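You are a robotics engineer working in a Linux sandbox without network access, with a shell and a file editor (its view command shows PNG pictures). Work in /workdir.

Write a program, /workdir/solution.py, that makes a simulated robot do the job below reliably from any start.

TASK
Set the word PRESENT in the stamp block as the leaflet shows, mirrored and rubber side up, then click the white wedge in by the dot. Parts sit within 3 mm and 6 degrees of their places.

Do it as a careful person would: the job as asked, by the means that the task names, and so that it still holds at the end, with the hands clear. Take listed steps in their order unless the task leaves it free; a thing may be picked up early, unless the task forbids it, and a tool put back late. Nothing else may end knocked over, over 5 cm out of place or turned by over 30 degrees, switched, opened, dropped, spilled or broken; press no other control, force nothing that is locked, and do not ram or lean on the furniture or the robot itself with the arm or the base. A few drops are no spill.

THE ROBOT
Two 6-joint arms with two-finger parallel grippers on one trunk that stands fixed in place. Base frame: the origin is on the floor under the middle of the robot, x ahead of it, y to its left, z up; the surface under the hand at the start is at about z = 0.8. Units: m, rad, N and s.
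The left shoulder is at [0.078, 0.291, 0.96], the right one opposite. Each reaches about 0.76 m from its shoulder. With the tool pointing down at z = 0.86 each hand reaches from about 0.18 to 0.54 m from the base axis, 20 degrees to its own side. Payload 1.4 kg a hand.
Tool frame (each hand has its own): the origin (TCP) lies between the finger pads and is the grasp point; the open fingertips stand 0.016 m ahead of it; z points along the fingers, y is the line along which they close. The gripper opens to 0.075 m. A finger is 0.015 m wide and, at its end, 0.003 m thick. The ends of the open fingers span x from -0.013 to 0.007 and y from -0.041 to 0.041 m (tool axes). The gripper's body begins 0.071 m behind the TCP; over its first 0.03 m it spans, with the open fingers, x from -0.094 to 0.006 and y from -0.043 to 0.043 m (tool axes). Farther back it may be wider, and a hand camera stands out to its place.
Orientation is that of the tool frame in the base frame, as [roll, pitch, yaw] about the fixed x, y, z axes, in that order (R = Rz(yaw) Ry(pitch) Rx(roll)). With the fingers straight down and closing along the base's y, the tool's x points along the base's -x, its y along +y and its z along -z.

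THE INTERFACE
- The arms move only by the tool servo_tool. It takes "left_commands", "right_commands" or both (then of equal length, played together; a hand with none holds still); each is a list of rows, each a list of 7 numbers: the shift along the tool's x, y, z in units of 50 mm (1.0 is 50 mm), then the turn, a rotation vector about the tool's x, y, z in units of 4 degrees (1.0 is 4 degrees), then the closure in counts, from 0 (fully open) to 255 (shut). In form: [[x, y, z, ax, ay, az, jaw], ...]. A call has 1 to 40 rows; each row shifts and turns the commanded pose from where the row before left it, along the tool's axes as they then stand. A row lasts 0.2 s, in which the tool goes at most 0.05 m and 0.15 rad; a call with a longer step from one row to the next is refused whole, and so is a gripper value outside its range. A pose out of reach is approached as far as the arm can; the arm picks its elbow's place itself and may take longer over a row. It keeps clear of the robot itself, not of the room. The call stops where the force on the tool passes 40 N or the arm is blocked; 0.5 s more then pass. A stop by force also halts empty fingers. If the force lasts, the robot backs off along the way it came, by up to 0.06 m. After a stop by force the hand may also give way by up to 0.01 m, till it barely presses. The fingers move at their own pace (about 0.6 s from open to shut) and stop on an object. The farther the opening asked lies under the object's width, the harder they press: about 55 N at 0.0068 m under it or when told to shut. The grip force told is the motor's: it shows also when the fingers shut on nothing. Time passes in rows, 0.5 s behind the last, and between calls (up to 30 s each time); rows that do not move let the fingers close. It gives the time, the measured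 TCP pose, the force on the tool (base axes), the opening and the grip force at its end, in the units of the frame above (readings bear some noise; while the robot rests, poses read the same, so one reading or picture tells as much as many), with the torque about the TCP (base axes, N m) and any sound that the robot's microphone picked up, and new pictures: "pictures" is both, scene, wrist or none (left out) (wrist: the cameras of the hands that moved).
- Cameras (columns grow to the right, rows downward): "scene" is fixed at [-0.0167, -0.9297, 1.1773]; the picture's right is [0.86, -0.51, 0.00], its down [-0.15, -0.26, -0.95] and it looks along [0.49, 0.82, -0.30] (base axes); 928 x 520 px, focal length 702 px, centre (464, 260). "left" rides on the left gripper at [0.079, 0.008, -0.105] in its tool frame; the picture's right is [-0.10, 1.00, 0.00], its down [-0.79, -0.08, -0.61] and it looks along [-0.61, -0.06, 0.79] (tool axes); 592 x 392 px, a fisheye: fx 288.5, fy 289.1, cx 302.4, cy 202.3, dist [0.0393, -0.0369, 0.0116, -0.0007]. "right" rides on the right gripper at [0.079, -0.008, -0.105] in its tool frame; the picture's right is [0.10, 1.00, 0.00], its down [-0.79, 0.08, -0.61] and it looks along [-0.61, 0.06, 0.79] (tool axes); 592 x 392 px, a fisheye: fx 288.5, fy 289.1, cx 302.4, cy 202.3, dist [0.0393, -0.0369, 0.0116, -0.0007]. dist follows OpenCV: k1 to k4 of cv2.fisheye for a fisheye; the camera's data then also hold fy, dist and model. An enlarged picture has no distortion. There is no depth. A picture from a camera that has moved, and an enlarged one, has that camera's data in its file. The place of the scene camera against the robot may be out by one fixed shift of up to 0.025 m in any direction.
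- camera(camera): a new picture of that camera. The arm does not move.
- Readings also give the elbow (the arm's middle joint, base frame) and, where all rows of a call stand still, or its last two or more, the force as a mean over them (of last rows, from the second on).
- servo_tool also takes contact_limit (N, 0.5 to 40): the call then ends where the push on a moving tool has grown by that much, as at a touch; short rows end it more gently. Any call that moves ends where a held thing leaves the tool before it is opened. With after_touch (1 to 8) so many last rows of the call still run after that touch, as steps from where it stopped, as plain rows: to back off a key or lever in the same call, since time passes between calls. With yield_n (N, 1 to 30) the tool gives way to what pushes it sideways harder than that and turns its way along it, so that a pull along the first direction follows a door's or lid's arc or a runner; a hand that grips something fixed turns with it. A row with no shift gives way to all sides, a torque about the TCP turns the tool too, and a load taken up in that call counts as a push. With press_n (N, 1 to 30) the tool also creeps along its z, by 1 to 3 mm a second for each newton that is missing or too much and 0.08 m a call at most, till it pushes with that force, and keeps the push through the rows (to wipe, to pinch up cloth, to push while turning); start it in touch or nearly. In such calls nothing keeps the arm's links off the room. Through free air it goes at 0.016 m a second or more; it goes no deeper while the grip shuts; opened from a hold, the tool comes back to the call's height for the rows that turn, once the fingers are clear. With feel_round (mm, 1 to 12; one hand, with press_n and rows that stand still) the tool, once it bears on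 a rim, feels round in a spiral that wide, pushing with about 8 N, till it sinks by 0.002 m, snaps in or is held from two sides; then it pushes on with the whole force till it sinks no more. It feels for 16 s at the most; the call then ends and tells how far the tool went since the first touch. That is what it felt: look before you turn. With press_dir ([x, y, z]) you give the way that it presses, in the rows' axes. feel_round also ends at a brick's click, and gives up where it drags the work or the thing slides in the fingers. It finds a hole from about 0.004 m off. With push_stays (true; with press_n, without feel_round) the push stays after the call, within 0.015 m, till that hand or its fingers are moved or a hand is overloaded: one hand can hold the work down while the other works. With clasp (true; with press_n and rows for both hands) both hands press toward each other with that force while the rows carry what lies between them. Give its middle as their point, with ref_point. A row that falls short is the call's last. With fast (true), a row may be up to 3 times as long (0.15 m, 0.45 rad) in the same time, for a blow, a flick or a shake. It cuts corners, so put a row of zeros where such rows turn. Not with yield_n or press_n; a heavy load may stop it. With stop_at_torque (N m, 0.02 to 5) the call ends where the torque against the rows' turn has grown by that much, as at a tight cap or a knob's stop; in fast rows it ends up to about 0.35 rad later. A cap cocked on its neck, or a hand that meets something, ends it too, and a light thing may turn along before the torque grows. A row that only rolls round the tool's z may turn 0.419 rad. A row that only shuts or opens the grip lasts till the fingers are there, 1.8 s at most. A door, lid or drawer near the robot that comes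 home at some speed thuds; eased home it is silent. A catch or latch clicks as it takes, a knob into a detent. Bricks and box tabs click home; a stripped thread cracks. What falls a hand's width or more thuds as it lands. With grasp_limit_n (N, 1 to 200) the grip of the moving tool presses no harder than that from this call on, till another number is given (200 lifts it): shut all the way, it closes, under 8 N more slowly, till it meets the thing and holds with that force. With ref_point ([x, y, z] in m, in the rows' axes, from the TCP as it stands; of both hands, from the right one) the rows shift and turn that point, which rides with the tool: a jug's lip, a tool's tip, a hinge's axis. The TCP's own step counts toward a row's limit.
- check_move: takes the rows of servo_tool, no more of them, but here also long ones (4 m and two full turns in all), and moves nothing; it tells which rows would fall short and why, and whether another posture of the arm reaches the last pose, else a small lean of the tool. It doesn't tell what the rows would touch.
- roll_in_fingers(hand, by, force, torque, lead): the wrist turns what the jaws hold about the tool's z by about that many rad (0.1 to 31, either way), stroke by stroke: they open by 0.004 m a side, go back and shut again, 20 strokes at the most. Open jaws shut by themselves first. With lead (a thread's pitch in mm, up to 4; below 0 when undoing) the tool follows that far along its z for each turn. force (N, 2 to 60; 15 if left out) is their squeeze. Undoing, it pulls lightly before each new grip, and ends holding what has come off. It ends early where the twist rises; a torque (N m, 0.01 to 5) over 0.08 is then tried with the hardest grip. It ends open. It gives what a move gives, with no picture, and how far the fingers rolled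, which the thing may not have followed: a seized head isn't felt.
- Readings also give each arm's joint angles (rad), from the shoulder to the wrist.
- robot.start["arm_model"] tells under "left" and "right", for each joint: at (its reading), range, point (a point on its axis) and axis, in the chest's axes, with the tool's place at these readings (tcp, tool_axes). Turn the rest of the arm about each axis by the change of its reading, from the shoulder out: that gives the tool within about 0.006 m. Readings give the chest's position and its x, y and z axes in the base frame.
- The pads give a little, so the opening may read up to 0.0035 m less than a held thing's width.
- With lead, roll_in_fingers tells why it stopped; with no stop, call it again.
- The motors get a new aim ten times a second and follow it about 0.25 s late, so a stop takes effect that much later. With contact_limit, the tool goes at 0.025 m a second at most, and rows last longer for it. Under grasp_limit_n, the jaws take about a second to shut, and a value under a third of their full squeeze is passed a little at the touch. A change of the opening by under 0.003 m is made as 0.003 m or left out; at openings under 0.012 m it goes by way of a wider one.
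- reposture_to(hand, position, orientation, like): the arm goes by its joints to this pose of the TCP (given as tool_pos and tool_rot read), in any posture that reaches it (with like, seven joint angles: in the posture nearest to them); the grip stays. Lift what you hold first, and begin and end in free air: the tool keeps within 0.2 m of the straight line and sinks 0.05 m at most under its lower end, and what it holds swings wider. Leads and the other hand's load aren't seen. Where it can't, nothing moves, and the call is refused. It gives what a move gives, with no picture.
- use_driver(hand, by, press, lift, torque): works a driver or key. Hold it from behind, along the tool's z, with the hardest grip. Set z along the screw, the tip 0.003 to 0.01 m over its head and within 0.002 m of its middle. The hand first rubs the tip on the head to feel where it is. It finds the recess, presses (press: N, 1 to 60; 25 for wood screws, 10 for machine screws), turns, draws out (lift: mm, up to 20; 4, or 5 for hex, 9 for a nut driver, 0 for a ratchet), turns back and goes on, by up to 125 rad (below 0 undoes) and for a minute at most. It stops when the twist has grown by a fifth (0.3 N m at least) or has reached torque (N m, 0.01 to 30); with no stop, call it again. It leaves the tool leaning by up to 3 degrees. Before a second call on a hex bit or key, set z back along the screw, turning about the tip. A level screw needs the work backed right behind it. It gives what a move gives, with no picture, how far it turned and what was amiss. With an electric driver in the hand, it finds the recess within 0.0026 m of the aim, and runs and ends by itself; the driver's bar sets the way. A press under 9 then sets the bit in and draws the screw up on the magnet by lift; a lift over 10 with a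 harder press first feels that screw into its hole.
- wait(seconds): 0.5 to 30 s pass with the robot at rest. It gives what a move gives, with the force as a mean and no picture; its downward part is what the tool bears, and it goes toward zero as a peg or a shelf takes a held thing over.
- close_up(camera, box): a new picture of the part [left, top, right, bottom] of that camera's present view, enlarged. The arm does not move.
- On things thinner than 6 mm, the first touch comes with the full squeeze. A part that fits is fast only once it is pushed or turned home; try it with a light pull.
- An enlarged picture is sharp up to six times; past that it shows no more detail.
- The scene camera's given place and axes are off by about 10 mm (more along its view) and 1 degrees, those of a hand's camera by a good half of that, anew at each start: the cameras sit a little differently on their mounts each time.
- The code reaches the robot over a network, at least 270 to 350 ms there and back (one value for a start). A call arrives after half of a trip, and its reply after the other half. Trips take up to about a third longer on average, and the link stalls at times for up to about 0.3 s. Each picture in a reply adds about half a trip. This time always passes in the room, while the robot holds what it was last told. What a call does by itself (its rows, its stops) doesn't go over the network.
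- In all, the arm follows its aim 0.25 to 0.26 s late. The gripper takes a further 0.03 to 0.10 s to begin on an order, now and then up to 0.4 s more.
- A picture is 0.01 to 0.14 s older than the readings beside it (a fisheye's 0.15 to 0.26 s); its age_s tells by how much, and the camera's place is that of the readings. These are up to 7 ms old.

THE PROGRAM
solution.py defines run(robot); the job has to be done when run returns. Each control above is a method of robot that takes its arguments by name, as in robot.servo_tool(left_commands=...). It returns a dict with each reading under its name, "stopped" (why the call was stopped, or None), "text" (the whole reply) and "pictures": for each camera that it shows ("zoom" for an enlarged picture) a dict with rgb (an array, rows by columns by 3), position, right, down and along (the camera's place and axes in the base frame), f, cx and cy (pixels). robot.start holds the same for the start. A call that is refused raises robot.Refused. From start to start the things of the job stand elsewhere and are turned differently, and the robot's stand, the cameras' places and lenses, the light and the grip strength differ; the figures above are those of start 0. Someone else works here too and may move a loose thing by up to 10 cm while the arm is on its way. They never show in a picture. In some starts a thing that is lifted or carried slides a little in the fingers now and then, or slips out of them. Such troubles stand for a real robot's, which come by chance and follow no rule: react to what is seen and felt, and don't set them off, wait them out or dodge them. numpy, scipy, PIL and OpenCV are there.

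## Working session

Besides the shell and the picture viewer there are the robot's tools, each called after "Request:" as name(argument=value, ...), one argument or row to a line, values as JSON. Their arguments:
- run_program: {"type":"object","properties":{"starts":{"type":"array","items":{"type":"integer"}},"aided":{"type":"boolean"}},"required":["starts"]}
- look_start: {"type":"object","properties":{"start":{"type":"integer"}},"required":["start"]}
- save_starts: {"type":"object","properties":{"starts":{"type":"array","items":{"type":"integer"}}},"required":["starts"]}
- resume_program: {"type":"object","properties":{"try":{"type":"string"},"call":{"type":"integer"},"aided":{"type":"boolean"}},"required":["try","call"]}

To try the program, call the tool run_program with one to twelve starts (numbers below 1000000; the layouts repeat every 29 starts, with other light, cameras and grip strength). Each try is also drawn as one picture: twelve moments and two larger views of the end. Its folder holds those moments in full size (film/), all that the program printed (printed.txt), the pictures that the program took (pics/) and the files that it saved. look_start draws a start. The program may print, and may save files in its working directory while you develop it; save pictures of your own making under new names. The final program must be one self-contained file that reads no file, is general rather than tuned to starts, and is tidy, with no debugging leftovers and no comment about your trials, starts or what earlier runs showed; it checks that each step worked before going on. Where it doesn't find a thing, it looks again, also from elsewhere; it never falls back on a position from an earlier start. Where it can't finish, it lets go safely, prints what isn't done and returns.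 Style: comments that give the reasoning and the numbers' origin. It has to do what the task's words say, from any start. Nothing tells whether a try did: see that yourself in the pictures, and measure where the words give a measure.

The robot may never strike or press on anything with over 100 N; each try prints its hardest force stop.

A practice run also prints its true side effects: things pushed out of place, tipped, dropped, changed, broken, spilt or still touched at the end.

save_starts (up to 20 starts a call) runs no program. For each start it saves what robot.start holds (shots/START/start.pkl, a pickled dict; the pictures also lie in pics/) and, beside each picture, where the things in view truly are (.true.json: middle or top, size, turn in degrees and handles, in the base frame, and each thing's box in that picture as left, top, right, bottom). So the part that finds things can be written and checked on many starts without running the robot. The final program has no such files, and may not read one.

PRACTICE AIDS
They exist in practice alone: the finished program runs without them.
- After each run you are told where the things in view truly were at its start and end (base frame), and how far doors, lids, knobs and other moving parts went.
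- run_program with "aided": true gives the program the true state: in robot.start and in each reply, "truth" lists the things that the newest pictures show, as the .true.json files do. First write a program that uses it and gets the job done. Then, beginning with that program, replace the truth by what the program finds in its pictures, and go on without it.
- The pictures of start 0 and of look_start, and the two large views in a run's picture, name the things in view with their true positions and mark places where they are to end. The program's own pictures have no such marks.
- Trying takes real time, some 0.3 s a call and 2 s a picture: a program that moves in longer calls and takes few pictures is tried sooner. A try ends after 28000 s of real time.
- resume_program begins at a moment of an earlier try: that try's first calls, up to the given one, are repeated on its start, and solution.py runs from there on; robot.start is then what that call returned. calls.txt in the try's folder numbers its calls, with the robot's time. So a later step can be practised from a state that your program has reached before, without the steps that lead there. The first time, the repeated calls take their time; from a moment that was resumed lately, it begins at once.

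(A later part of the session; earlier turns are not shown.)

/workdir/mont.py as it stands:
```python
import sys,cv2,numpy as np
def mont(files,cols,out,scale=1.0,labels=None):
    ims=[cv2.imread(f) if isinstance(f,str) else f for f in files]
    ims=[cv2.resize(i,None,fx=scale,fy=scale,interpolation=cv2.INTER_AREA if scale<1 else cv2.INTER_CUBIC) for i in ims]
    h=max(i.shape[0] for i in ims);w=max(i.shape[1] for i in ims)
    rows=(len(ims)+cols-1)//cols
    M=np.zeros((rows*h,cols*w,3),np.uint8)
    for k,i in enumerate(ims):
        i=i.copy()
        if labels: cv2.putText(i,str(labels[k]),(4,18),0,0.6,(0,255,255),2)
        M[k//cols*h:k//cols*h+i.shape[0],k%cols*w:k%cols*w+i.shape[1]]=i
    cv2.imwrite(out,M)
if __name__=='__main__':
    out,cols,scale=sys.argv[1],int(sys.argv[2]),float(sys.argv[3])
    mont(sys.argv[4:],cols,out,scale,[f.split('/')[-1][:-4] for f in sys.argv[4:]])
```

```bash
cd /workdir; cat lg.sh; grep -v -e '   follow' -e '   place' -e '   settle' -e '  adopt' runs/012_start6/log.txt | cut -c1-200 | head -220
```

```text
#!/bin/sh
# lg.sh RUN from to [extra grep -v pattern]
awk -v a=$2 -v b=$3 '{n=substr($1,2)+0} n>=a&&n<=b' runs/$1/log.txt | grep -v -e settle -e "  place" -e "  follow" -e "head pan[^m]*$" -e "${4:-zzzz}" | cut -c1-170
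[11 16] leaflet [-0.055 -0.483] 1.2548172796477604
[20 47] inspect T right 0.87 rival 0.76 (-56.9 -119.7 -12.1) yaw 68 tilt 0 ERR [ 0.1  0.3 -0.1] dyaw -0 ttilt 0 
[20 47] plan T 3.04 right [0. 1. 0.] tilt -5 [ 0.022 -0.009 30.   ]
[23 55] check T 0.89 0.9 (-57.5 -119.8 -11.7) yaw 68 tilt 1 ERR [-0.5  0.2  0.3] dyaw 0 ttilt 0 
[27 61] check T 0.89 0.6 (-57.6 -120.2 -11.9) yaw 68 tilt 1 ERR [-0.6 -0.2  0.1] dyaw -0 ttilt 0 
[28 64] grip T 20.9 of 22.0 57.6
[31 66] load T 0.70 [0.1 0.2 0.2] -17.0 (-59.1 -119.6 14.7) yaw 69 tilt 0 ERR [-0.1  0.4 -0.3] dyaw -0 ttilt 1 
[31 66] destination 3.04 False (-110.0 120.0 -12.0) yaw 150 tilt 0 tilt -6
[34 72] load T 0.74 [-0.2  0.1 -0. ] -13.0 (-117.0 113.3 3.6) yaw 150 tilt 1 ERR [-1.  -0.7 -0.4] dyaw 0 ttilt 2 
[41 90] inspect T left 0.90 rival 0.79 (-108.5 122.5 -12.0) yaw 150 tilt 0 ERR [ 0.5  0.5 -0. ] dyaw 0 ttilt 0 
[41 90] plan T 1.13 right [0. 1. 0.] tilt -35 [-0.009 -0.015 30.   ]
[45 105] check T 0.93 1.3 (-109.1 121.6 -11.8) yaw 150 tilt 0 ERR [-0.1 -0.4  0.2] dyaw 0 ttilt 0 
[49 110] check T 0.91 0.6 (-109.0 121.7 -11.2) yaw 150 tilt 0 ERR [-0.  -0.3  0.8] dyaw 0 ttilt 0 
[50 113] grip T 20.9 of 22.0 58.2
[53 115] load T 0.78 [-0.1  0.1 -0. ] -0.0 (-109.1 122.5 15.5) yaw 151 tilt 0 ERR [-0.1 -0.5  0.5] dyaw -0 ttilt 1 
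[53 115] destination -0.05 True (0.0 52.6 5.0) yaw -90 tilt 0 tilt -35
[57 127] load T 0.82 [-0. -0. -0.] 4.0 (-0.9 51.4 31.1) yaw -90 tilt 1 ERR [ 0.1 -0.6  1.1] dyaw 0 ttilt 2 
[61 132] load T 0.82 [ 0. -0. -0.] 4.0 (0.7 52.4 17.5) yaw -90 tilt 0 ERR [ 0.7 -0.6  0.5] dyaw 0 ttilt 1 
[64 136] load T 0.83 [0. 0. 0.] 4.0 (0.3 51.3 3.4) yaw -90 tilt 0 ERR [ 0.3 -0.7  1.4] dyaw 0 ttilt 2 
[64 136] down [ 0.4 -1.3 -8.6] [0. 0. 0.] [-0.2 -0.2  0. ] [-8.3, -2.0, -0.1]
[65 139] slid 0.004 lag 3.2 [-4.1, -2.6, 0.2]
[69 143] seat T 0.87 rival 0.81 (0.3 57.1 3.0) yaw -89 tilt 0 ERR [ 0.3 -0.9  1. ] dyaw -0 ttilt 0 
[72 153] inspect N right 0.90 rival 0.74 (58.7 -215.7 -11.9) yaw 30 tilt 0 ERR [ 0.7 -4.7  0.1] dyaw -179 ttilt 0 
[75 158] inspect N right 0.87 rival 0.70 (58.7 -215.7 -11.9) yaw 30 tilt 0 ERR [ 0.7 -4.7  0.1] dyaw -179 ttilt 0 
[75 158] plan N 2.78 right [-1.  0.  0.] tilt -10 [-0.049 -0.028 30.   ]
[78 165] check N 0.89 2.4 (60.2 -214.0 -11.8) yaw 29 tilt 0 ERR [ 2.2 -3.   0.2] dyaw -180 ttilt 0 
[82 170] check N 0.84 3.0 (60.3 -211.5 -10.6) yaw 30 tilt 1 ERR [ 2.3 -0.5  1.4] dyaw -179 ttilt 0 
[85 176] grip N 20.0 of 21.0 57.6
[88 178] load N 0.73 [-0.4  0.3 -0.3] 0.0 (55.8 -211.3 25.4) yaw 30 tilt 1 ERR [-0.2 -0.3 -0.6] dyaw 180 ttilt 1 
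[88 178] destination 2.76 False (-110.0 -160.0 -12.0) yaw -90 tilt 0 tilt -10
[91 186] load N 0.76 [ 0.  -0.  -0.1] 0.0 (-107.3 -161.1 9.0) yaw -90 tilt 0 ERR [-0.3  0.9  0. ] dyaw 180 ttilt 1 
[97 196] inspect N right 0.90 rival 0.64 (-109.0 -160.7 -12.2) yaw 90 tilt 0 ERR [ 1.   0.3 -0.2] dyaw -0 ttilt 0 
[97 196] plan N 0.74 right [0. 1. 0.] tilt -30 [ 0.001 -0.    30.   ]
[100 204] check N 0.94 1.7 (-110.5 -161.1 -11.5) yaw 90 tilt 0 ERR [-0.5 -0.1  0.5] dyaw -0 ttilt 0 
[104 208] check N 0.94 0.5 (-110.1 -161.4 -11.4) yaw 90 tilt 0 ERR [-0.1 -0.4  0.6] dyaw -0 ttilt 0 
[105 211] grip N 20.9 of 22.0 57.4
[108 213] load N 0.83 [-0.1  0.  -0.1] 1.0 (-111.7 -161.1 16.0) yaw 90 tilt 0 ERR [-0.7 -0.1  1. ] dyaw 1 ttilt 1 
[108 213] destination -0.43 True (0.0 32.6 5.0) yaw -90 tilt 0 tilt -30
[111 222] load N 0.76 [-0.1 -0.1 -0.1] 2.0 (2.9 34.0 38.6) yaw -90 tilt 1 ERR [-0.1 -1.   0.6] dyaw 0 ttilt 2 
[115 226] load N 0.75 [ 0.  0. -0.] 0.0 (0.4 33.1 20.7) yaw -90 tilt 0 ERR [-0.6 -0.9  0.7] dyaw 0 ttilt 0 
[118 230] load N 0.80 [-0. -0.  0.] -0.0 (-0.6 32.4 6.7) yaw -90 tilt 0 ERR [-0.6 -0.6  0.7] dyaw -0 ttilt 0 
[118 230] down [-0.7 -0.2 -5.3] [0. 0. 0.] [-0.   0.2 -0.1] [-0.3, 1.2, 1.7]
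[119 233] slid 0.004 lag 1.4 [-6.2, -3.3, -0.7]
[120 234] slid 0.007 lag 4.0 [0.5, -2.0, 1.8]
[124 238] seat N 0.94 rival 0.76 (0.1 39.0 3.1) yaw -90 tilt 0 ERR [ 0.1 -1.   1.1] dyaw -0 ttilt 0 
[128 250] inspect E left 0.87 rival 0.76 (-11.8 197.9 -12.1) yaw 57 tilt 0 ERR [ 0.2 -0.1 -0.1] dyaw 0 ttilt 0 
[128 250] plan E 2.37 left [ 0. -1.  0.] tilt -0 [-0.017  0.011 30.   ]
[131 256] check E 0.90 1.5 (-13.0 197.5 -12.1) yaw 57 tilt 1 ERR [-1.  -0.5 -0.1] dyaw -0 ttilt 0 
[135 261] check E 0.89 0.9 (-12.7 197.5 -12.8) yaw 57 tilt 1 ERR [-0.7 -0.5 -0.8] dyaw -0 ttilt 0 
[138 267] grip E 20.9 of 22.0 58.2
[141 269] load E 0.80 [-0.1  0.2 -0.2] 7.0 (-9.4 194.0 15.6) yaw 57 tilt 2 ERR [-1.4 -1.  -2.4] dyaw 1 ttilt 1 
[141 269] destination 2.37 False (-110.0 120.0 -12.0) yaw 150 tilt 0 tilt 0
[144 275] load E 0.76 [-0.   0.  -0.1] 0.0 (-110.1 122.8 9.6) yaw 150 tilt 1 ERR [ 1.9 -0.2 -2.4] dyaw 0 ttilt 1 
[150 285] inspect E left 0.91 rival 0.79 (-110.7 116.0 -12.1) yaw 148 tilt 0 ERR [ 0.3 -0.  -0.1] dyaw 0 ttilt 0 
[150 285] plan E 0.37 right [0. 1. 0.] tilt -35 [-0.012 -0.02  30.   ]
[154 299] check E 0.94 1.5 (-111.7 115.1 -12.4) yaw 148 tilt 0 ERR [-0.7 -0.9 -0.4] dyaw 0 ttilt 0 
[158 304] check E 0.86 0.4 (-111.5 115.3 -12.2) yaw 148 tilt 1 ERR [-0.5 -0.7 -0.2] dyaw 0 ttilt 0 
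[160 308] grip E 20.9 of 22.0 58.2
[163 310] load E 0.87 [0.  0.3 0. ] -1.0 (-111.5 115.1 15.4) yaw 148 tilt 0 ERR [-0.5 -0.9 -0.6] dyaw 0 ttilt 0 
[163 310] destination -0.73 True (0.0 14.6 5.0) yaw -90 tilt 0 tilt -35
[167 322] load E 0.85 [ 0. -0. -0.] 3.0 (-2.1 16.3 31.9) yaw -90 tilt 0 ERR [-1.1 -1.7 -0.1] dyaw 0 ttilt 0 
[171 326] load E 0.87 [ 0. -0. -0.] 3.0 (-0.0 15.3 17.3) yaw -90 tilt 0 ERR [-0.  -0.7  0.3] dyaw 0 ttilt 1 
[174 330] load E 0.87 [ 0. -0. -0.] 3.0 (-0.0 15.1 5.6) yaw -90 tilt 0 ERR [-0.  -0.9  0.6] dyaw 0 ttilt 1 
[174 330] down [-0.1  0.5 -6.4] [0. 0. 0.] [0.2 0.2 0.2] [-0.8, -0.1, 0.7]
[175 333] slid 0.004 lag 1.4 [-0.9, -2.1, 0.8]
[176 334] slid 0.007 lag 3.8 [-1.3, -2.4, 0.2]
[180 338] seat E 0.94 rival 0.77 (-0.3 20.0 3.1) yaw -90 tilt 0 ERR [ 0.7 -1.   1.1] dyaw 0 ttilt 0 
[183 348] inspect S right 0.87 rival 0.85 (-133.4 -225.5 -12.0) yaw 75 tilt 0 ERR [-0.4 -1.5 -0. ] dyaw -0 ttilt 0 
[186 353] inspect S right 0.85 rival 0.82 (-133.0 -224.4 -12.1) yaw 75 tilt 0 ERR [ 0.  -0.4 -0.1] dyaw -0 ttilt 0 
[189 362] inspect S right 0.86 rival 0.83 (-133.0 -224.4 -12.1) yaw 75 tilt 0 ERR [ 0.  -0.4 -0.1] dyaw -0 ttilt 0 
[189 362] plan S 0.24 right [0. 1. 0.] tilt -30 [ 0.03  -0.008 30.   ]
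[192 371] check S 0.92 0.8 (-133.3 -224.0 -11.5) yaw 75 tilt 0 ERR [-0.3 -0.   0.5] dyaw 0 ttilt 0 
[196 376] check S 0.93 0.6 (-132.7 -224.1 -11.3) yaw 75 tilt 0 ERR [ 0.3 -0.1  0.7] dyaw 0 ttilt 0 
[197 378] grip S 20.9 of 22.0 58.4
[200 380] load S 0.81 [0.2 0.2 0.1] -2.0 (-134.2 -223.9 17.3) yaw 76 tilt 1 ERR [-0.2  0.1  1.3] dyaw -0 ttilt 1 
[200 380] destination -0.52 True (0.0 -0.9 5.0) yaw -90 tilt 0 tilt -30
[203 389] load S 0.82 [ 0. -0. -0.] 1.0 (-0.4 1.3 37.1) yaw -89 tilt 1 ERR [ 0.6 -0.7  1.1] dyaw 1 ttilt 0 
[207 394] load S 0.81 [ 0.  0. -0.] 1.0 (-1.0 -1.3 16.9) yaw -90 tilt 0 ERR [ 1.  -1.3  0.9] dyaw -0 ttilt 1 
[210 397] load S 0.85 [-0.1  0.   0. ] 0.0 (0.2 -1.2 4.1) yaw -90 tilt 0 ERR [ 0.2 -1.2  1.1] dyaw 0 ttilt 1 
[210 397] down [ 0.1 -0.3 -7.9] [0. 0. 0.] [0.2 0.2 0.1] [-0.8, -1.0, 1.0]
[211 400] slid 0.004 lag 1.4 [-1.0, -1.6, 0.6]
[212 401] slid 0.007 lag 4.0 [-3.0, -2.1, 0.7]
[216 405] seat S 0.92 rival 0.90 (-0.3 5.0 3.0) yaw -90 tilt 0 ERR [ 0.7 -1.   1. ] dyaw 0 ttilt 0 
[219 411] inspect E right 0.87 rival 0.76 (-130.6 -40.8 -12.2) yaw 136 tilt 0 ERR [ 1.4 -0.8 -0.2] dyaw -0 ttilt 0 
[219 411] plan E 0.17 right [0. 1. 0.] tilt -25 [ 0.013  0.014 30.   ]
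[222 420] check E 0.93 1.3 (-131.7 -40.9 -12.4) yaw 136 tilt 1 ERR [ 0.3 -0.9 -0.4] dyaw -0 ttilt 0 
[226 426] check E 0.92 0.4 (-131.7 -41.0 -12.7) yaw 136 tilt 1 ERR [ 0.3 -1.  -0.7] dyaw -0 ttilt 0 
[228 430] grip E 20.9 of 22.0 57.9
[231 432] load E 0.79 [0.6 0.3 0.4] 0.0 (-132.5 -42.0 16.6) yaw 136 tilt 1 ERR [-0.5 -2.  -0.4] dyaw 1 ttilt 0 
[231 432] destination -0.90 True (0.0 -16.4 5.0) yaw -90 tilt 0 tilt -25
[234 442] load E 0.90 [-0. -0.  0.] 4.0 (-3.0 -14.1 37.0) yaw -90 tilt 0 ERR [ 1.  -1.1  0. ] dyaw 0 ttilt 0 
[238 447] load E 0.90 [-0. -0.  0.] 1.0 (0.6 -16.6 18.2) yaw -90 tilt 0 ERR [ 0.6 -0.6  0.2] dyaw -0 ttilt 1 
[241 450] load E 0.88 [-0.2 -0.   0. ] -14.0 (-0.3 -16.6 3.9) yaw -90 tilt 1 ERR [-0.3 -0.6  0.9] dyaw 0 ttilt 1 
[241 450] down [-0.3 -0.4 -8.1] [0. 0. 0.] [-0.9  0.1  0.1] [-1.8, -0.4, 0.4]
[242 454] slid 0.004 lag 1.4 [-2.4, -1.0, 1.0]
[243 455] slid 0.007 lag 3.4 [4.6, -1.0, -0.3]
[247 459] seat E 0.87 rival 0.80 (0.1 -10.1 3.0) yaw -91 tilt 0 ERR [ 0.1 -1.1  1. ] dyaw 0 ttilt 0 
[250 464] inspect R right 0.87 rival 0.61 (-85.0 60.3 -12.1) yaw -130 tilt 0 ERR [ 1.  -0.7 -0.1] dyaw -0 ttilt 0 
[250 464] plan R 1.50 right [ 0. -1.  0.] tilt 25 [ 0.023 -0.02  30.   ]
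[253 472] check R 0.92 0.6 (-85.2 60.7 -12.2) yaw -130 tilt 0 ERR [ 0.8 -0.3 -0.2] dyaw 0 ttilt 0 
[257 477] check R 0.86 2.1 (-84.3 59.0 -12.8) yaw -130 tilt 0 ERR [ 1.7 -2.  -0.8] dyaw -0 ttilt 0 
[259 482] grip R 20.9 of 22.0 58.4
[262 484] load R 0.83 [-0.   0.2 -0.1] 10.0 (-84.6 60.3 14.8) yaw -131 tilt 1 ERR [ 1.4  0.3 -0.2] dyaw 0 ttilt 0 
[262 484] destination 0.52 True (0.0 -33.9 5.0) yaw -90 tilt 0 tilt 26
[265 489] load R 0.81 [ 0.1 -0.1 -0.1] 4.0 (-4.3 -34.5 37.8) yaw -90 tilt 0 ERR [-0.3  0.5  0.8] dyaw -0 ttilt 1 
[269 494] load R 0.83 [ 0.   0.  -0.1] 1.0 (-1.6 -34.7 12.9) yaw -90 tilt 1 ERR [0.4 0.3 0.9] dyaw 0 ttilt 1 
[270 497] down [ 2.7  1.3 -2.2] [0. 0. 0.] [ 0.3 -0.6 -0.1] [8.9, 2.3, 4.3]
[274 500] load R 0.83 [ 0.   0.2 -0. ] -0.0 (3.6 -32.9 13.1) yaw -90 tilt 1 ERR [-0.4  0.1  0.1] dyaw -0 ttilt 2 
[274 500] down [3.7 1.  1.1] [-0.9 -0.5  0. ] [ 0.4 -0.6 -0.1] [-0.1, 0.0, 1.6]
[278 506] load R 0.83 [ 0.1 -0.1 -0.1] 1.0 (-0.8 -34.6 6.9) yaw -90 tilt 0 ERR [ 0.2  0.4 -0.1] dyaw -0 ttilt 1 
[278 506] down [-0.8 -0.7 -5.1] [-2.3 -0.8  0. ] [ 0.   0.2 -0. ] [4.7, 0.8, -0.1]
[279 509] slid 0.004 lag 2.4 [-5.9, -2.8, -0.7]
[280 510] slid 0.007 lag 4.9 [-2.5, -3.1, 0.2]
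[284 514] seat R 0.88 rival 0.65 (-0.5 -28.8 3.1) yaw -90 tilt 0 ERR [-0.5 -0.8  1.1] dyaw 1 ttilt 0 
[288 525] inspect P left 0.84 rival 0.63 (-47.7 158.8 -12.1) yaw 153 tilt 0 ERR [ 0.3 -0.2 -0.1] dyaw 1 ttilt 0 
[288 525] plan P 2.14 left [ 0. -1.  0.] tilt 5 [-0.008 -0.015 30.   ]
[291 530] check P 0.86 0.5 (-47.6 158.4 -12.4) yaw 153 tilt 0 ERR [ 0.4 -0.6 -0.4] dyaw 1 ttilt 0 
[295 534] check P 0.79 1.9 (-48.2 160.1 -12.2) yaw 153 tilt 1 ERR [-0.2  1.1 -0.2] dyaw 1 ttilt 0 
[298 541] grip P 20.9 of 22.0 58.1
[301 543] load P 0.85 [0.9 0.4 0.8] -13.0 (-51.1 159.1 14.7) yaw 153 tilt 0 ERR [-0.1  0.1  0.7] dyaw 1 ttilt 1 
[301 543] destination 2.14 False (-110.0 60.0 -12.0) yaw 150 tilt 0 tilt 4
[304 547] load P 0.87 [-0.1  0.   0.2] -3.0 (-107.4 62.3 13.0) yaw 150 tilt 0 ERR [ 0.6 -0.7  1. ] dyaw 0 ttilt 0 
[310 556] inspect P left 0.79 rival 0.61 (-109.2 61.4 -12.2) yaw 150 tilt 0 ERR [ 0.8  0.4 -0.2] dyaw -0 ttilt 0 
[310 556] plan P 0.14 right [0. 1. 0.] tilt -15 [ 0.014  0.025 30.   ]
[314 571] check P 0.72 1.7 (-110.6 60.5 -11.8) yaw 150 tilt 0 ERR [-0.6 -0.5  0.2] dyaw -0 ttilt 0 
[318 576] check P 0.74 0.3 (-110.5 60.8 -11.8) yaw 150 tilt 0 ERR [-0.5 -0.2  0.2] dyaw -0 ttilt 0 
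[319 579] grip P 20.9 of 22.0 58.1
[322 581] load P 0.67 [-0.   0.3 -0. ] 5.0 (-111.0 59.6 17.3) yaw 149 tilt 0 ERR [-1.  -1.4  0.3] dyaw 0 ttilt 0 
[322 581] destination -0.74 True (0.0 -51.9 5.0) yaw -90 tilt 0 tilt -15
[325 592] load P 0.79 [ 0. -0.  0.] 4.0 (3.1 -48.9 35.5) yaw -89 tilt 0 ERR [ 0.1 -0.9  0.5] dyaw 1 ttilt 0 
[329 596] load P 0.78 [-0. -0.  0.] -0.0 (2.8 -51.4 19.8) yaw -90 tilt 0 ERR [ 0.8 -0.4  0.8] dyaw 1 ttilt 1 
[330 600] down [ 3.   0.5 -0.1] [0. 0. 0.] [ 0.2 -0.6  0.1] [4.9, 1.4, 0.9]
[332 604] down [-1.3 -0.  -1.3] [-1.1 -0.2  0. ] [ 0.7  0.3 -0.1] [5.1, 0.8, 7.0]
[334 608] down [ 2.1  2.3 -1.8] [-0.6 -0.2  0. ] [ 0.3 -0.9  0.3] [2.4, -1.3, 4.1]
[337 610] load P 0.78 [ 0. -0.  0.] 1.0 (0.6 -52.7 20.2) yaw -90 tilt 0 ERR [ 0.6 -0.7  0.2] dyaw 1 ttilt 0 
[340 614] load P 0.62 [-0. -0. -0.] -0.0 (-0.2 -53.5 3.7) yaw -90 tilt 0 ERR [ 0.8 -0.5 -0.3] dyaw -0 ttilt 1 
[340 614] down [-0.2 -1.7 -8.3] [-1.3 -1.   0. ] [-0.1  0.  -0.1] [-0.9, 0.1, 0.8]
[341 618] slid 0.004 lag 1.1 [-5.0, -1.0, -0.2]
[342 620] slid 0.007 lag 3.7 [-4.9, -1.8, -0.3]
[346 623] seat P 0.84 rival 0.81 (0.5 -46.2 3.0) yaw -90 tilt 0 ERR [ 0.5 -0.2  1. ] dyaw -0 ttilt 0 
[349 628] inspect wedge right 0.69 rival 0.61 (17.0 -153.2 -17.1) yaw -145 tilt 90 ERR [ 0.  -1.2 -0.1] dyaw -113 ttilt 90 
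[352 635] inspect wedge right 0.70 rival 0.61 (17.7 -152.0 -17.2) yaw 14 tilt 90 ERR [ 0.7  0.  -0.2] dyaw 46 ttilt 90 
[352 635] plan wedge 0.99 right [ 0. -1.  0.] tilt 50 [-0.055 -0.087 30.   ]
[355 642] check wedge 0.71 1.9 (17.7 -152.7 -15.7) yaw -49 tilt 91 ERR [ 0.7 -0.7  1.3] dyaw -17 ttilt 90 
[359 648] check wedge 0.61 1.2 (16.9 -152.8 -15.8) yaw -26 tilt 92 ERR [-0.1 -0.8  1.2] dyaw 6 ttilt 90 
[360 650] grip wedge 20.7 of 22.0 57.7
[363 652] load wedge 0.75 [2.1 0.3 1.5] 208.0 (18.3 -150.8 7.5) yaw 148 tilt 79 ERR [ 0.3 -0.8 -1.5] dyaw 25 ttilt 90 
[363 652] destination -0.79 True (0.0 -61.0 3.0) yaw 90 tilt 0 tilt -29
[366 659] load wedge 0.74 [-0.  -0.1  0.1] 0.0 (0.1 -60.5 35.5) yaw 91 tilt 1 ERR [-0.9  0.5 -0.5] dyaw -179 ttilt 12 
[370 664] load wedge 0.73 [-0.  -0.   0.1] 1.0 (0.1 -62.4 15.8) yaw 90 tilt 0 ERR [ 0.1  0.6 -0.2] dyaw -180 ttilt 12 
[373 667] load wedge 0.73 [-0.1  0.   0.1] 1.0 (1.0 -60.4 7.7) yaw 90 tilt 0 ERR [ 0.   1.6 -0.3] dyaw -180 ttilt 11 
[373 667] down [ 1.1  0.6 -2.3] [0. 0. 0.] [ 0.3 -0.   0.1] [-1.1, 0.8, 1.6]
[375 673] down [-0.4  1.1 -0.9] [-0.4 -0.2  0. ] [1.8 0.1 0.1] [2.0, -0.2, 3.4]
[377 678] down [ 0.3  1.1 -1.4] [-0.2 -0.6  0. ] [ 0.2 -0.2 -0. ] [-3.3, -0.4, 3.1]
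[380 680] load wedge 0.75 [0.  0.  0.1] 0.0 (0.1 -62.6 17.7) yaw 90 tilt 0 ERR [-0.9  0.4 -0.3] dyaw -180 ttilt 12 
[381 684] down [-0.1  0.7 -2. ] [-0.3 -1.   0. ] [ 0.7 -0.3 -0. ] [1.7, -0.6, 3.7]
[383 689] down [-0.3  0.  -1.7] [-0.3 -1.2  0. ] [ 0.2 -0.2  0.1] [1.9, -0.8, 3.5]
[385 694] down [ 0.4 -0.3 -1.6] [-0.2 -1.2  0. ] [ 0.2 -0.6  0.3] [-3.4, -0.7, 2.8]
[388 696] load wedge 0.74 [-0.   0.   0.1] 1.0 (-0.9 -63.4 16.6) yaw 90 tilt 0 ERR [-0.9  2.6 -0.4] dyaw 180 ttilt 12 
[389 700] down [-0.7 -1.4 -1.9] [-0.3 -1.1  0. ] [-0.   0.2 -0. ] [1.8, -0.9, 4.8]
[393 705] load wedge 0.73 [-0.1 -0.   0.1] 1.0 (-0.1 -59.7 5.3) yaw 90 tilt 1 ERR [-0.1  1.3 -0.7] dyaw 180 ttilt 11 
[393 705] down [-0.1  1.5 -4.6] [-0.1 -0.7  0. ] [ 0.9  0.1 -0.2] [-6.5, 0.9, 0.6]
[397 710] seat wedge 0.69 rival 0.66 (-0.2 -61.0 3.4) yaw 90 tilt 0 ERR [-1.2  0.   1.4] dyaw 180 ttilt 0 
[400 714] seat T 0.68 rival 0.71 (-0.3 59.5 3.1) yaw -90 tilt 0 ERR [-1.3 -0.5  1.1] dyaw 0 ttilt 0 
[401 714] seat N 0.69 rival 0.61 (-0.2 40.0 3.1) yaw -90 tilt 0 ERR [-1.2  0.   1.1] dyaw 0 ttilt 0 
[402 714] seat E 0.75 rival 0.73 (-0.5 21.6 3.0) yaw -90 tilt 0 ERR [-0.5 -0.4  1. ] dyaw 0 ttilt 0 
[403 714] seat S 0.73 rival 0.75 (-0.4 6.2 3.0) yaw -90 tilt 0 ERR [-1.4  0.2  1. ] dyaw -0 ttilt 0 
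[404 714] seat E 0.83 rival 0.69 (-1.6 -9.6 3.0) yaw -90 tilt 0 ERR [-2.6 -0.6  1. ] dyaw 0 ttilt 0 
[405 714] seat R 0.82 rival 0.65 (-1.5 -27.1 3.1) yaw -90 tilt 0 ERR [-2.5 -0.1  1.1] dyaw 0 ttilt 0 
[406 714] seat P 0.93 rival 0.78 (-1.6 -45.3 3.0) yaw -90 tilt 0 ERR [-2.6 -0.3  1. ] dyaw -0 ttilt 0 
[407 714] seat wedge 0.70 rival 0.66 (-1.6 -61.5 3.0) yaw 90 tilt 0 ERR [-2.6 -0.5  1. ] dyaw 180 ttilt 0 
[410 729] inspect T right 0.92 rival 0.74 (0.4 60.2 2.6) yaw -90 tilt 5 ERR [-0.6  0.2  0.6] dyaw 0 ttilt 0 
[413 734] inspect S right 0.78 rival 0.76 (0.4 5.7 3.0) yaw -90 tilt 0 ERR [-0.6 -0.3  1. ] dyaw 0 ttilt 0 
[416 738] inspect S right 0.77 rival 0.73 (0.4 5.6 2.9) yaw -90 tilt 0 ERR [-0.6 -0.4  0.9] dyaw -0 ttilt 0 
[419 746] inspect S right 0.78 rival 0.75 (0.4 5.6 2.9) yaw -90 tilt 0 ERR [-0.6 -0.4  0.9] dyaw -0 ttilt 0 
[419 746] press 1.8671770988716196 right (0.0 -62.8 26.9) yaw 90 tilt 175
[424 761] pressed 16 [  2.914 -59.896   8.184] [3.1, -0.8, 11.7] None
[425 764] pressed 23 [  3.479 -59.15    4.983] [-2.9, -4.3, 19.8] None
[426 768] pressed 30 [  4.133 -58.532   2.184] [-11.5, -8.0, 26.8] None
[428] ODD stopped in row 6 (right hand): the force on the tool passed its limit at 40 N (the readings are from after the stop); the commanded pose is now the measured one {'stopped in row 6 (right han
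[428 772] SETBACK the right arm stopped: stopped in row 6 (right hand): the force on the tool passed its limit at 40 N (the readings are from after the stop); the commanded pose is now the measured on
[434 785] seat T 0.30 rival 0.53 (1.5 61.3 2.7) yaw -90 tilt 5 ERR [1.6 1.3 0.7] dyaw -0 ttilt 0 
[435 785] seat N 0.26 rival 0.89 (0.4 41.0 3.2) yaw -90 tilt 0 ERR [0.8 1.  1.2] dyaw 0 ttilt 0 
[436 785] seat E 0.30 rival 0.45 (-1.2 22.2 3.0) yaw -90 tilt 0 ERR [-1.4  0.2  1. ] dyaw -0 ttilt 0 
[437 785] seat S 0.21 rival 0.42 (1.0 11.5 2.9) yaw -90 tilt 0 ERR [1.2 5.5 0.9] dyaw -0 ttilt 0 
[438 785] seat E 0.26 rival 0.42 (-2.3 -9.0 3.0) yaw -90 tilt 0 ERR [-2.7 -0.   1. ] dyaw 0 ttilt 0 
[439 785] seat R 0.21 rival 0.42 (-1.9 -31.3 3.0) yaw -90 tilt 0 ERR [-1.9 -4.2  1. ] dyaw 0 ttilt 0 
[440 785] seat P 0.19 rival 0.46 (-2.1 -38.0 3.0) yaw -90 tilt 0 ERR [-2.7  7.   1. ] dyaw -0 ttilt 0 
[441 785] seat wedge 0.39 rival 0.38 (0.1 -58.4 4.3) yaw 89 tilt 0 ERR [-0.1  2.7  2.3] dyaw 179 ttilt 0 
[444 799] inspect T right 0.77 rival 0.65 (-14.3 65.0 11.9) yaw -92 tilt 0 ERR [-14.2   4.9   9.9] dyaw -2 ttilt 0 
[447 806] inspect T right 0.69 rival 0.60 (-14.3 65.0 11.9) yaw -92 tilt 0 ERR [-14.2   4.9   9.9] dyaw -2 ttilt 0 
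[451 818] inspect T left 0.60 rival 0.54 (-14.3 65.0 11.9) yaw -92 tilt 0 ERR [-14.2   4.9   9.9] dyaw -2 ttilt 0 
[455 833] inspect wedge right 0.37 rival 0.35 (-16.4 -61.3 10.1) yaw -92 tilt 0 ERR [-16.6  -0.2   8.1] dyaw -2 ttilt 0 
[457 838]   paper [('0.39', array([ 83., -26.])), ('0.35', array([ 104., -136.])), ('0.35', array([114., -64.])), ('0.33', array([ 100., -182.]))]
[462 850]   paper [('0.38', array([  54., -262.])), ('0.37', array([  54., -262.])), ('0.37', array([ 98., -29.])), ('0.36', array([107., -59.]))]
[467 864]   paper [('0.38', array([-104., -272.])), ('0.37', array([-170., -183.])), ('0.34', array([-163.,  -28.])), ('0.34', array([-169., -211.]))]
[472 881]   paper [('0.39', array([ 69., -19.])), ('0.34', array([ 63., -24.])), ('0.33', array([103., -54.]))]
[477 891]   paper [('0.41', array([-167.,    8.])), ('0.37', array([-169.,  -14.])), ('0.33', array([-170., -108.])), ('0.33', array([-170.,   27.]))]
[483 913]   paper [('0.41', array([-173.,  -12.])), ('0.41', array([-179.,   42.])), ('0.31', array([-145.,   93.])), ('0.31', array([-83., 237.]))]
[487 928]   paper [('0.39', array([135., 155.])), ('0.37', array([81., 74.])), ('0.36', array([ 89., 115.])), ('0.36', array([108., 203.]))]
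[491 946]   paper [('0.41', array([ 116., -102.])), ('0.39', array([ 113., -136.])), ('0.38', array([  48., -262.])), ('0.37', array([  19., -268.]))]
[494 963]   paper [('0.37', array([ 67., -59.])), ('0.37', array([ 69., -88.])), ('0.37', array([ 69., -93.])), ('0.37', array([-158.,  -72.]))]
[502 983]   paper [('0.42', array([  55., -263.])), ('0.37', array([  56., -263.])), ('0.36', array([ 112., -138.])), ('0.32', array([  83., -253.]))]
[508 1000]   paper [('0.39', array([-170.,  -64.])), ('0.37', array([-168.,   21.])), ('0.36', array([-169.,  -34.])), ('0.36', array([-165.,   25.]))]
[515 1017]   paper [('0.39', array([ 116., -111.])), ('0.37', array([ 93., -22.])), ('0.35', array([ 94., -58.])), ('0.34', array([ 108., -128.]))]
[521 1030]   paper [('0.30', array([-176.,   23.])), ('0.29', array([-178.,  -16.])), ('0.28', array([-168.,  -16.])), ('0.27', array([-163.,   62.]))]
[530 1046] inspect wedge right 0.60 rival 0.58 (-21.7 -63.9 13.8) yaw -91 tilt 173 ERR [-21.8  -2.8  11.8] dyaw -1 ttilt 0 
[533 1051] inspect wedge right 0.51 rival 0.49 (-21.7 -63.9 13.8) yaw -91 tilt 173 ERR [-21.8  -2.8  11.8] dyaw -1 ttilt 0 
[536 1059] inspect wedge right 0.48 rival 0.48 (-21.7 -63.9 13.8) yaw -91 tilt 173 ERR [-21.8  -2.8  11.8] dyaw -1 ttilt 0 
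[538 1065]   paper [('0.40', array([-164.,   -4.])), ('0.39', array([103., -98.])), ('0.38', array([94., 60.])), ('0.38', array([77., 54.]))]
[543 1082]   paper [('0.39', array([  49., -263.])), ('0.36', array([112., -68.])), ('0.34', array([ 119., -121.])), ('0.34', array([  53., -258.]))]
[549 1099]   paper [('0.38', array([-102., -275.])), ('0.35', array([-171., -208.])), ('0.34', array([-165.,  -32.])), ('0.34', array([-163.,   26.]))]
[556 1118]   paper [('0.35', array([ 60., -26.])), ('0.35', array([ 64., -22.])), ('0.34', array([100., -54.]))]
[563 1131]   paper [('0.37', array([-170.,  -14.])), ('0.37', array([-170.,  -14.])), ('0.34', array([-168.,   29.])), ('0.33', array([-170., -112.]))]
[571 1154]   paper [('0.41', array([-180.,   42.])), ('0.40', array([-174.,  -12.])), ('0.34', array([-181.,   67.])), ('0.33', array([-144.,  110.]))]
[579 1174]   paper [('0.34', array([135., 156.])), ('0.33', array([95., 93.])), ('0.32', array([125., 245.])), ('0.32', array([112., 221.]))]
[583 1192]   paper [('0.40', array([  26., -267.])), ('0.40', array([  47., -264.])), ('0.40', array([ 117., -101.])), ('0.38', array([ 113., -136.]))]
[586 1207]   paper [('0.36', array([ 96., -59.])), ('0.36', array([91., 46.])), ('0.36', array([ 94., -25.])), ('0.36', array([92., 50.]))]
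[592 1228]   paper [('0.40', array([  56., -261.])), ('0.37', array([  62., -111.])), ('0.37', array([  66., -200.])), ('0.36', array([  59., -261.]))]
[599 1243]   paper [('0.38', array([-178.,  -65.])), ('0.37', array([-180.,  -39.])), ('0.37', array([-179.,   14.])), ('0.36', array([  -4., -258.]))]
```

```bash
cd /workdir && grep -H -e ' press' runs/012_*/log.txt runs/011_*/log.txt | cut -c1-170; cat gp.py; ls runs/012_start6 runs/012_start6/film; sed -n 420,436p runs/012_start6/calls.txt | cut -c1-250
```

```text
runs/012_start10/log.txt:[452 811] press 2.6551808150624923 right (0.0 -62.8 26.9) yaw 90 tilt 175
runs/012_start10/log.txt:[458 830] pressed 16 [  1.997 -58.407  12.643] [2.5, -2.0, 12.1] None
runs/012_start10/log.txt:[459 833] pressed 23 [  2.591 -57.426  11.144] [-1.1, -5.0, 20.4] None
runs/012_start10/log.txt:[460 837] pressed 30 [  3.125 -56.049  10.318] [-5.5, -7.8, 26.0] None
runs/012_start10/log.txt:[473 845] press 2.03040945311965 right (-1.0 -60.4 26.9) yaw -45 tilt 175
runs/012_start10/log.txt:[478 872] pressed 16 [  0.198 -62.091  10.881] [-0.7, 3.1, 15.9] None
runs/012_start10/log.txt:[479 875] pressed 23 [  1.005 -62.222   9.521] [-4.4, 2.3, 19.8] None
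runs/012_start10/log.txt:[480 878] pressed 30 [  0.959 -62.28    8.236] [-8.2, 2.3, 28.3] None
runs/012_start13/log.txt:[361 555] press 0.323439397671802 right (-0.0 -61.4 27.0) yaw 150 tilt 180
runs/012_start13/log.txt:[366 574] pressed 16 [ -0.023 -61.981  10.881] [2.4, 0.5, 14.2] snap
runs/012_start15/log.txt:[347 589] press 0.33085053646390167 left (0.0 -61.4 27.0) yaw 45 tilt 180
runs/012_start15/log.txt:[353 613] pressed 16 [  2.814 -64.525   9.155] [1.0, -2.9, 12.8] None
runs/012_start15/log.txt:[354 616] pressed 23 [  3.461 -65.19    6.644] [-3.0, -0.7, 20.3] None
runs/012_start15/log.txt:[355 619] pressed 30 [  3.905 -65.724   4.57 ] [-7.7, 1.6, 28.6] None
runs/012_start15/log.txt:[368 627] press 0.4349018800242692 left (-0.0 -61.4 27.0) yaw -150 tilt 180
runs/012_start15/log.txt:[373 652] pressed 16 [  4.067 -67.333   8.88 ] [0.1, 1.1, 12.0] None
runs/012_start15/log.txt:[374 655] pressed 23 [  3.476 -69.242   7.283] [1.4, -0.3, 19.5] None
runs/012_start15/log.txt:[375 658] pressed 30 [  3.309 -70.295   5.105] [-1.6, 3.1, 27.2] None
runs/012_start15/log.txt:[388 667] press 0.6402259967825469 left (0.0 -61.4 27.0) yaw 75 tilt 180
runs/012_start15/log.txt:[394 691] pressed 16 [  2.156 -64.047   9.564] [2.7, -4.8, 13.5] snap
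runs/012_start16/log.txt:[381 613] press 1.2598895649465354 right (-1.4 -61.4 26.9) yaw 180 tilt 175
runs/012_start16/log.txt:[386 629] pressed 16 [ -0.329 -59.995  10.799] [3.5, 1.6, 13.9] None
runs/012_start16/log.txt:[387 632] pressed 23 [  0.24  -59.542   9.458] [-2.2, -0.5, 20.6] None
runs/012_start16/log.txt:[388 636] pressed 30 [  1.174 -59.732   7.984] [-3.4, -0.5, 29.6] None
runs/012_start16/log.txt:[401 643] press 0.5543323704441104 right (-0.0 -61.4 27.0) yaw 120 tilt 180
runs/012_start16/log.txt:[408 667] pressed 16 [  4.119 -58.455  10.691] [2.4, -0.9, 12.9] None
runs/012_start16/log.txt:[409 670] pressed 23 [  4.356 -58.394   9.218] [-1.8, -2.7, 20.8] None
runs/012_start16/log.txt:[410 673] pressed 30 [  4.828 -58.307   7.707] [-2.5, -4.5, 28.4] None
runs/012_start16/log.txt:[432 709] press 0.7650489530187721 right (-0.0 -61.4 27.0) yaw 90 tilt 180
runs/012_start16/log.txt:[437 724] pressed 16 [  2.702 -59.707   9.965] [2.1, -2.2, 15.9] snap
runs/012_start19/log.txt:[423 710] press 0.4299758904668336 right (-0.0 -61.4 27.0) yaw 150 tilt 180
runs/012_start19/log.txt:[430 734] pressed 16 [  0.315 -57.642  10.583] [3.9, 0.3, 12.1] None
runs/012_start19/log.txt:[431 737] pressed 23 [  0.301 -57.051   9.009] [0.4, -3.3, 21.1] None
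runs/012_start19/log.txt:[432 740] pressed 30 [  0.6   -56.884   7.308] [-0.9, -4.4, 28.4] None
runs/012_start19/log.txt:[445 748] press 1.170499458784561 right (-1.4 -61.4 26.9) yaw 180 tilt 175
runs/012_start19/log.txt:[451 770] pressed 16 [  3.216 -57.055  10.618] [3.5, 2.8, 13.4] None
runs/012_start19/log.txt:[452 773] pressed 23 [  3.97  -55.888   9.184] [-1.7, -0.5, 21.0] None
runs/012_start19/log.txt:[453 777] pressed 30 [  4.207 -54.518   7.848] [-2.1, -2.7, 28.3] None
runs/012_start19/log.txt:[466 786] press 2.7767549747455975 right (-1.4 -61.4 26.9) yaw 180 tilt 175
runs/012_start19/log.txt:[472 806] pressed 16 [  2.168 -57.934  10.878] [4.1, 3.1, 14.3] None
runs/012_start19/log.txt:[473 809] pressed 23 [  3.515 -56.617   9.236] [1.9, 0.5, 20.4] None
runs/012_start19/log.txt:[474 812] pressed 30 [  2.952 -55.053   7.707] [-2.0, -1.2, 28.4] None
runs/012_start19/log.txt:[487 822] press 2.098928385144573 right (-0.0 -61.4 27.0) yaw 150 tilt 180
runs/012_start19/log.txt:[492 841] pressed 16 [  1.278 -60.039   9.766] [3.2, 0.8, 12.7] snap
runs/012_start22/log.txt:[440 718] press 1.8009836734152151 left (-1.2 -62.1 26.9) yaw 30 tilt 175
runs/012_start22/log.txt:[445 737] pressed 16 [  4.02  -61.86   10.603] [0.3, -3.2, 13.3] snap
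runs/012_start23/log.txt:[442 748] press inf left (0.0 -61.4 27.0) yaw 0 tilt 180
runs/012_start23/log.txt:[457 783] press inf left (0.0 -61.4 27.0) yaw 0 tilt 180
runs/012_start23/log.txt:[523 944] press inf left (0.0 -61.4 27.0) yaw 0 tilt 180
runs/012_start27/log.txt:[362 581] press 0.2585072933992762 right (-0.0 -61.4 27.0) yaw 165 tilt 180
runs/012_start27/log.txt:[369 608] pressed 16 [ -0.133 -61.239   8.817] [4.8, -0.5, 13.2] snap
runs/012_start28/log.txt:[377 652] press 1.4121131230120738 left (-1.2 -62.1 26.9) yaw 30 tilt 175
runs/012_start28/log.txt:[382 673] pressed 16 [  2.495 -61.007  10.969] [0.3, -1.9, 12.5] None
runs/012_start28/log.txt:[383 676] pressed 23 [  2.866 -61.467   8.394] [-4.7, -0.9, 20.1] snap
runs/012_start6/log.txt:[419 746] press 1.8671770988716196 right (0.0 -62.8 26.9) yaw 90 tilt 175
runs/012_start6/log.txt:[424 761] pressed 16 [  2.914 -59.896   8.184] [3.1, -0.8, 11.7] None
runs/012_start6/log.txt:[425 764] pressed 23 [  3.479 -59.15    4.983] [-2.9, -4.3, 19.8] None
runs/012_start6/log.txt:[426 768] pressed 30 [  4.133 -58.532   2.184] [-11.5, -8.0, 26.8] None
runs/011_start14/log.txt:[424 688] press 0.6289964392037446 right (-1.2 -61.2 26.9) yaw -30 tilt 175
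runs/011_start14/log.txt:[429 700] pressed 14 [  0.805 -62.97   10.392] [-0.3, 4.4, 11.3] None
runs/011_start14/log.txt:[430 703] pressed 22 [  2.114 -62.619   8.409] [-4.4, 1.6, 20.5] None
runs/011_start14/log.txt:[431 706] pressed 30 [  3.293 -62.075   6.266] [-10.9, -1.5, 25.9] None
runs/011_start14/log.txt:[445 730] press 0.6755269939103623 right (-1.2 -61.2 26.9) yaw -30 tilt 175
runs/011_start14/log.txt:[450 744] pressed 14 [  2.16  -61.314  10.392] [0.9, 2.8, 11.3] None
runs/011_start14/log.txt:[451 747] pressed 22 [  2.693 -61.817   7.842] [-4.9, 0.7, 20.0] snap
runs/011_start2/log.txt:[710 1143] press 0.41674988693300824 right (0.0 -61.9 27.0) yaw -45 tilt 180
runs/011_start2/log.txt:[715 1154] pressed 14 [  0.519 -61.207  10.168] [0.3, 2.5, 12.5] snap
runs/011_start20/log.txt:[602 1054] press 0.31010562928627944 right (-0.0 -61.9 27.0) yaw 135 tilt 180
runs/011_start20/log.txt:[607 1068] pressed 14 [  0.418 -61.401   9.909] [3.3, 1.1, 11.7] None
runs/011_start20/log.txt:[608 1071] pressed 22 [  0.357 -60.809   7.891] [-0.2, -2.6, 19.5] snap
runs/011_start25/log.txt:[540 858] press 0.3214805809258424 right (-1.4 -61.9 26.9) yaw 180 tilt 175
runs/011_start25/log.txt:[546 871] pressed 14 [  2.367 -60.049  10.36 ] [5.1, 1.7, 11.7] None
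runs/011_start25/log.txt:[547 875] pressed 22 [  3.608 -60.868   7.522] [-3.0, -0.5, 17.3] snap
runs/011_start8/log.txt:[358 571] press 0.2036101378690431 right (-0.0 -61.9 27.0) yaw 150 tilt 180
runs/011_start8/log.txt:[363 584] pressed 14 [  0.155 -61.583  10.419] [2.5, 1.0, 12.1] snap
# gp.py cols scale run:call ... -> m1.png
import rec,sys,cv2,numpy as np
from mont import mont
ims=[];C={}
for a in sys.argv[3:]:
    d,k=a.split(':'); d=d if 'start' in d else sorted(__import__('glob').glob('runs/*_start'+d))[-1][5:]
    if d not in C: C={d:rec.load('runs/'+d)}
    p=list(rec.decode(C[d][int(k)][2])['pictures'].values())[0]; ims.append(np.ascontiguousarray(p['rgb'][:,:,::-1]))
mont(ims,int(sys.argv[1]),'m1.png',float(sys.argv[2]),sys.argv[3:])
runs/012_start6:
calls.txt
dbg
film
film.png
log.txt
pics
printed.txt
rec.pkl
solution.py

runs/012_start6/film:
00_0s.png
01_42s.png
02_78s.png
03_140s.png
04_207s.png
05_299s.png
06_424s.png
07_592s.png
08_774s.png
09_963s.png
10_1131s.png
11_1305s.png
420 755.1 s servo_tool
421 755.5 s camera
422 757.2 s servo_tool
423 757.6 s camera
424 761.1 s servo_tool
425 764.4 s servo_tool
426 767.8 s servo_tool
427 770.1 s servo_tool
428 772.0 s servo_tool
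429 773.5 s servo_tool
430 775.5 s servo_tool
431 776.7 s reposture_to
432 785.1 s servo_tool
433 785.5 s camera
434 786.2 s close_up
435 787.5 s close_up
436 788.8 s close_up
```

```bash
cd /workdir && awk '{n=substr($1,2)+0} n>=419&&n<=436' runs/012_start6/log.txt | cut -c1-600
```

```text
[419 746] inspect S right 0.78 rival 0.75 (0.4 5.6 2.9) yaw -90 tilt 0 ERR [-0.6 -0.4  0.9] dyaw -0 ttilt 0 
[419 746] press 1.8671770988716196 right (0.0 -62.8 26.9) yaw 90 tilt 175
[420 755]   follow [-1.  8. 10.  2. -1.  0.] [ 1. -5.  1. -3. -0.  3.] True True
[421 755]   place right share 0.80  [-0.8  1.4 -0.6  3.   2.5  6.2]
[422 757]   follow [ -3.  21. -30.  19.   1.  -0.] [ 1. -6. -0. -3. -0.  3.] True True
[423 757]   place right share 0.77  [-0.5  0.3 -0.8  0.8  1.4  1. ]
[423 757]   settle [ 0.8 -1.  -3.4]
[423 757]   settle [ 0.8 -1.  -3.4]
[424 761] pressed 16 [  2.914 -59.896   8.184] [3.1, -0.8, 11.7] None
[425 764] pressed 23 [  3.479 -59.15    4.983] [-2.9, -4.3, 19.8] None
[426 768] pressed 30 [  4.133 -58.532   2.184] [-11.5, -8.0, 26.8] None
[427 770]   follow [  -0.   -8.  162. -144.    1.   -1.] [ 1. -8.  2. -6. -0.  3.] True False
[428] ODD stopped in row 6 (right hand): the force on the tool passed its limit at 40 N (the readings are from after the stop); the commanded pose is now the measured one {'stopped in row 6 (right hand)': 'the force on the tool passed its limit at 40 N (the readings are from after the stop); the commanded pose is now the measured one'}
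[428 772] SETBACK the right arm stopped: stopped in row 6 (right hand): the force on the tool passed its limit at 40 N (the readings are from after the stop); the commanded pose is now the measured one
[430 776]   follow [  -0.    8.  -29. -179.    0.   -1.] [ 1. -8.  2. -6. -0.  3.] True False
[432 785]   follow [ -0.  -2.  23. -17.  -2.   2.] [ 1. -8.  2. -6. -0.  3.] True True
[433 785]   place right share 0.28 long [-0.  -1.8  0.1  0.7  0.1  5.5]
[434 785] seat T 0.30 rival 0.53 (1.5 61.3 2.7) yaw -90 tilt 5 ERR [1.6 1.3 0.7] dyaw -0 ttilt 0 
[435 785] seat N 0.26 rival 0.89 (0.4 41.0 3.2) yaw -90 tilt 0 ERR [0.8 1.  1.2] dyaw 0 ttilt 0 
[436 785] seat E 0.30 rival 0.45 (-1.2 22.2 3.0) yaw -90 tilt 0 ERR [-1.4  0.2  1. ] dyaw -0 ttilt 0 
```

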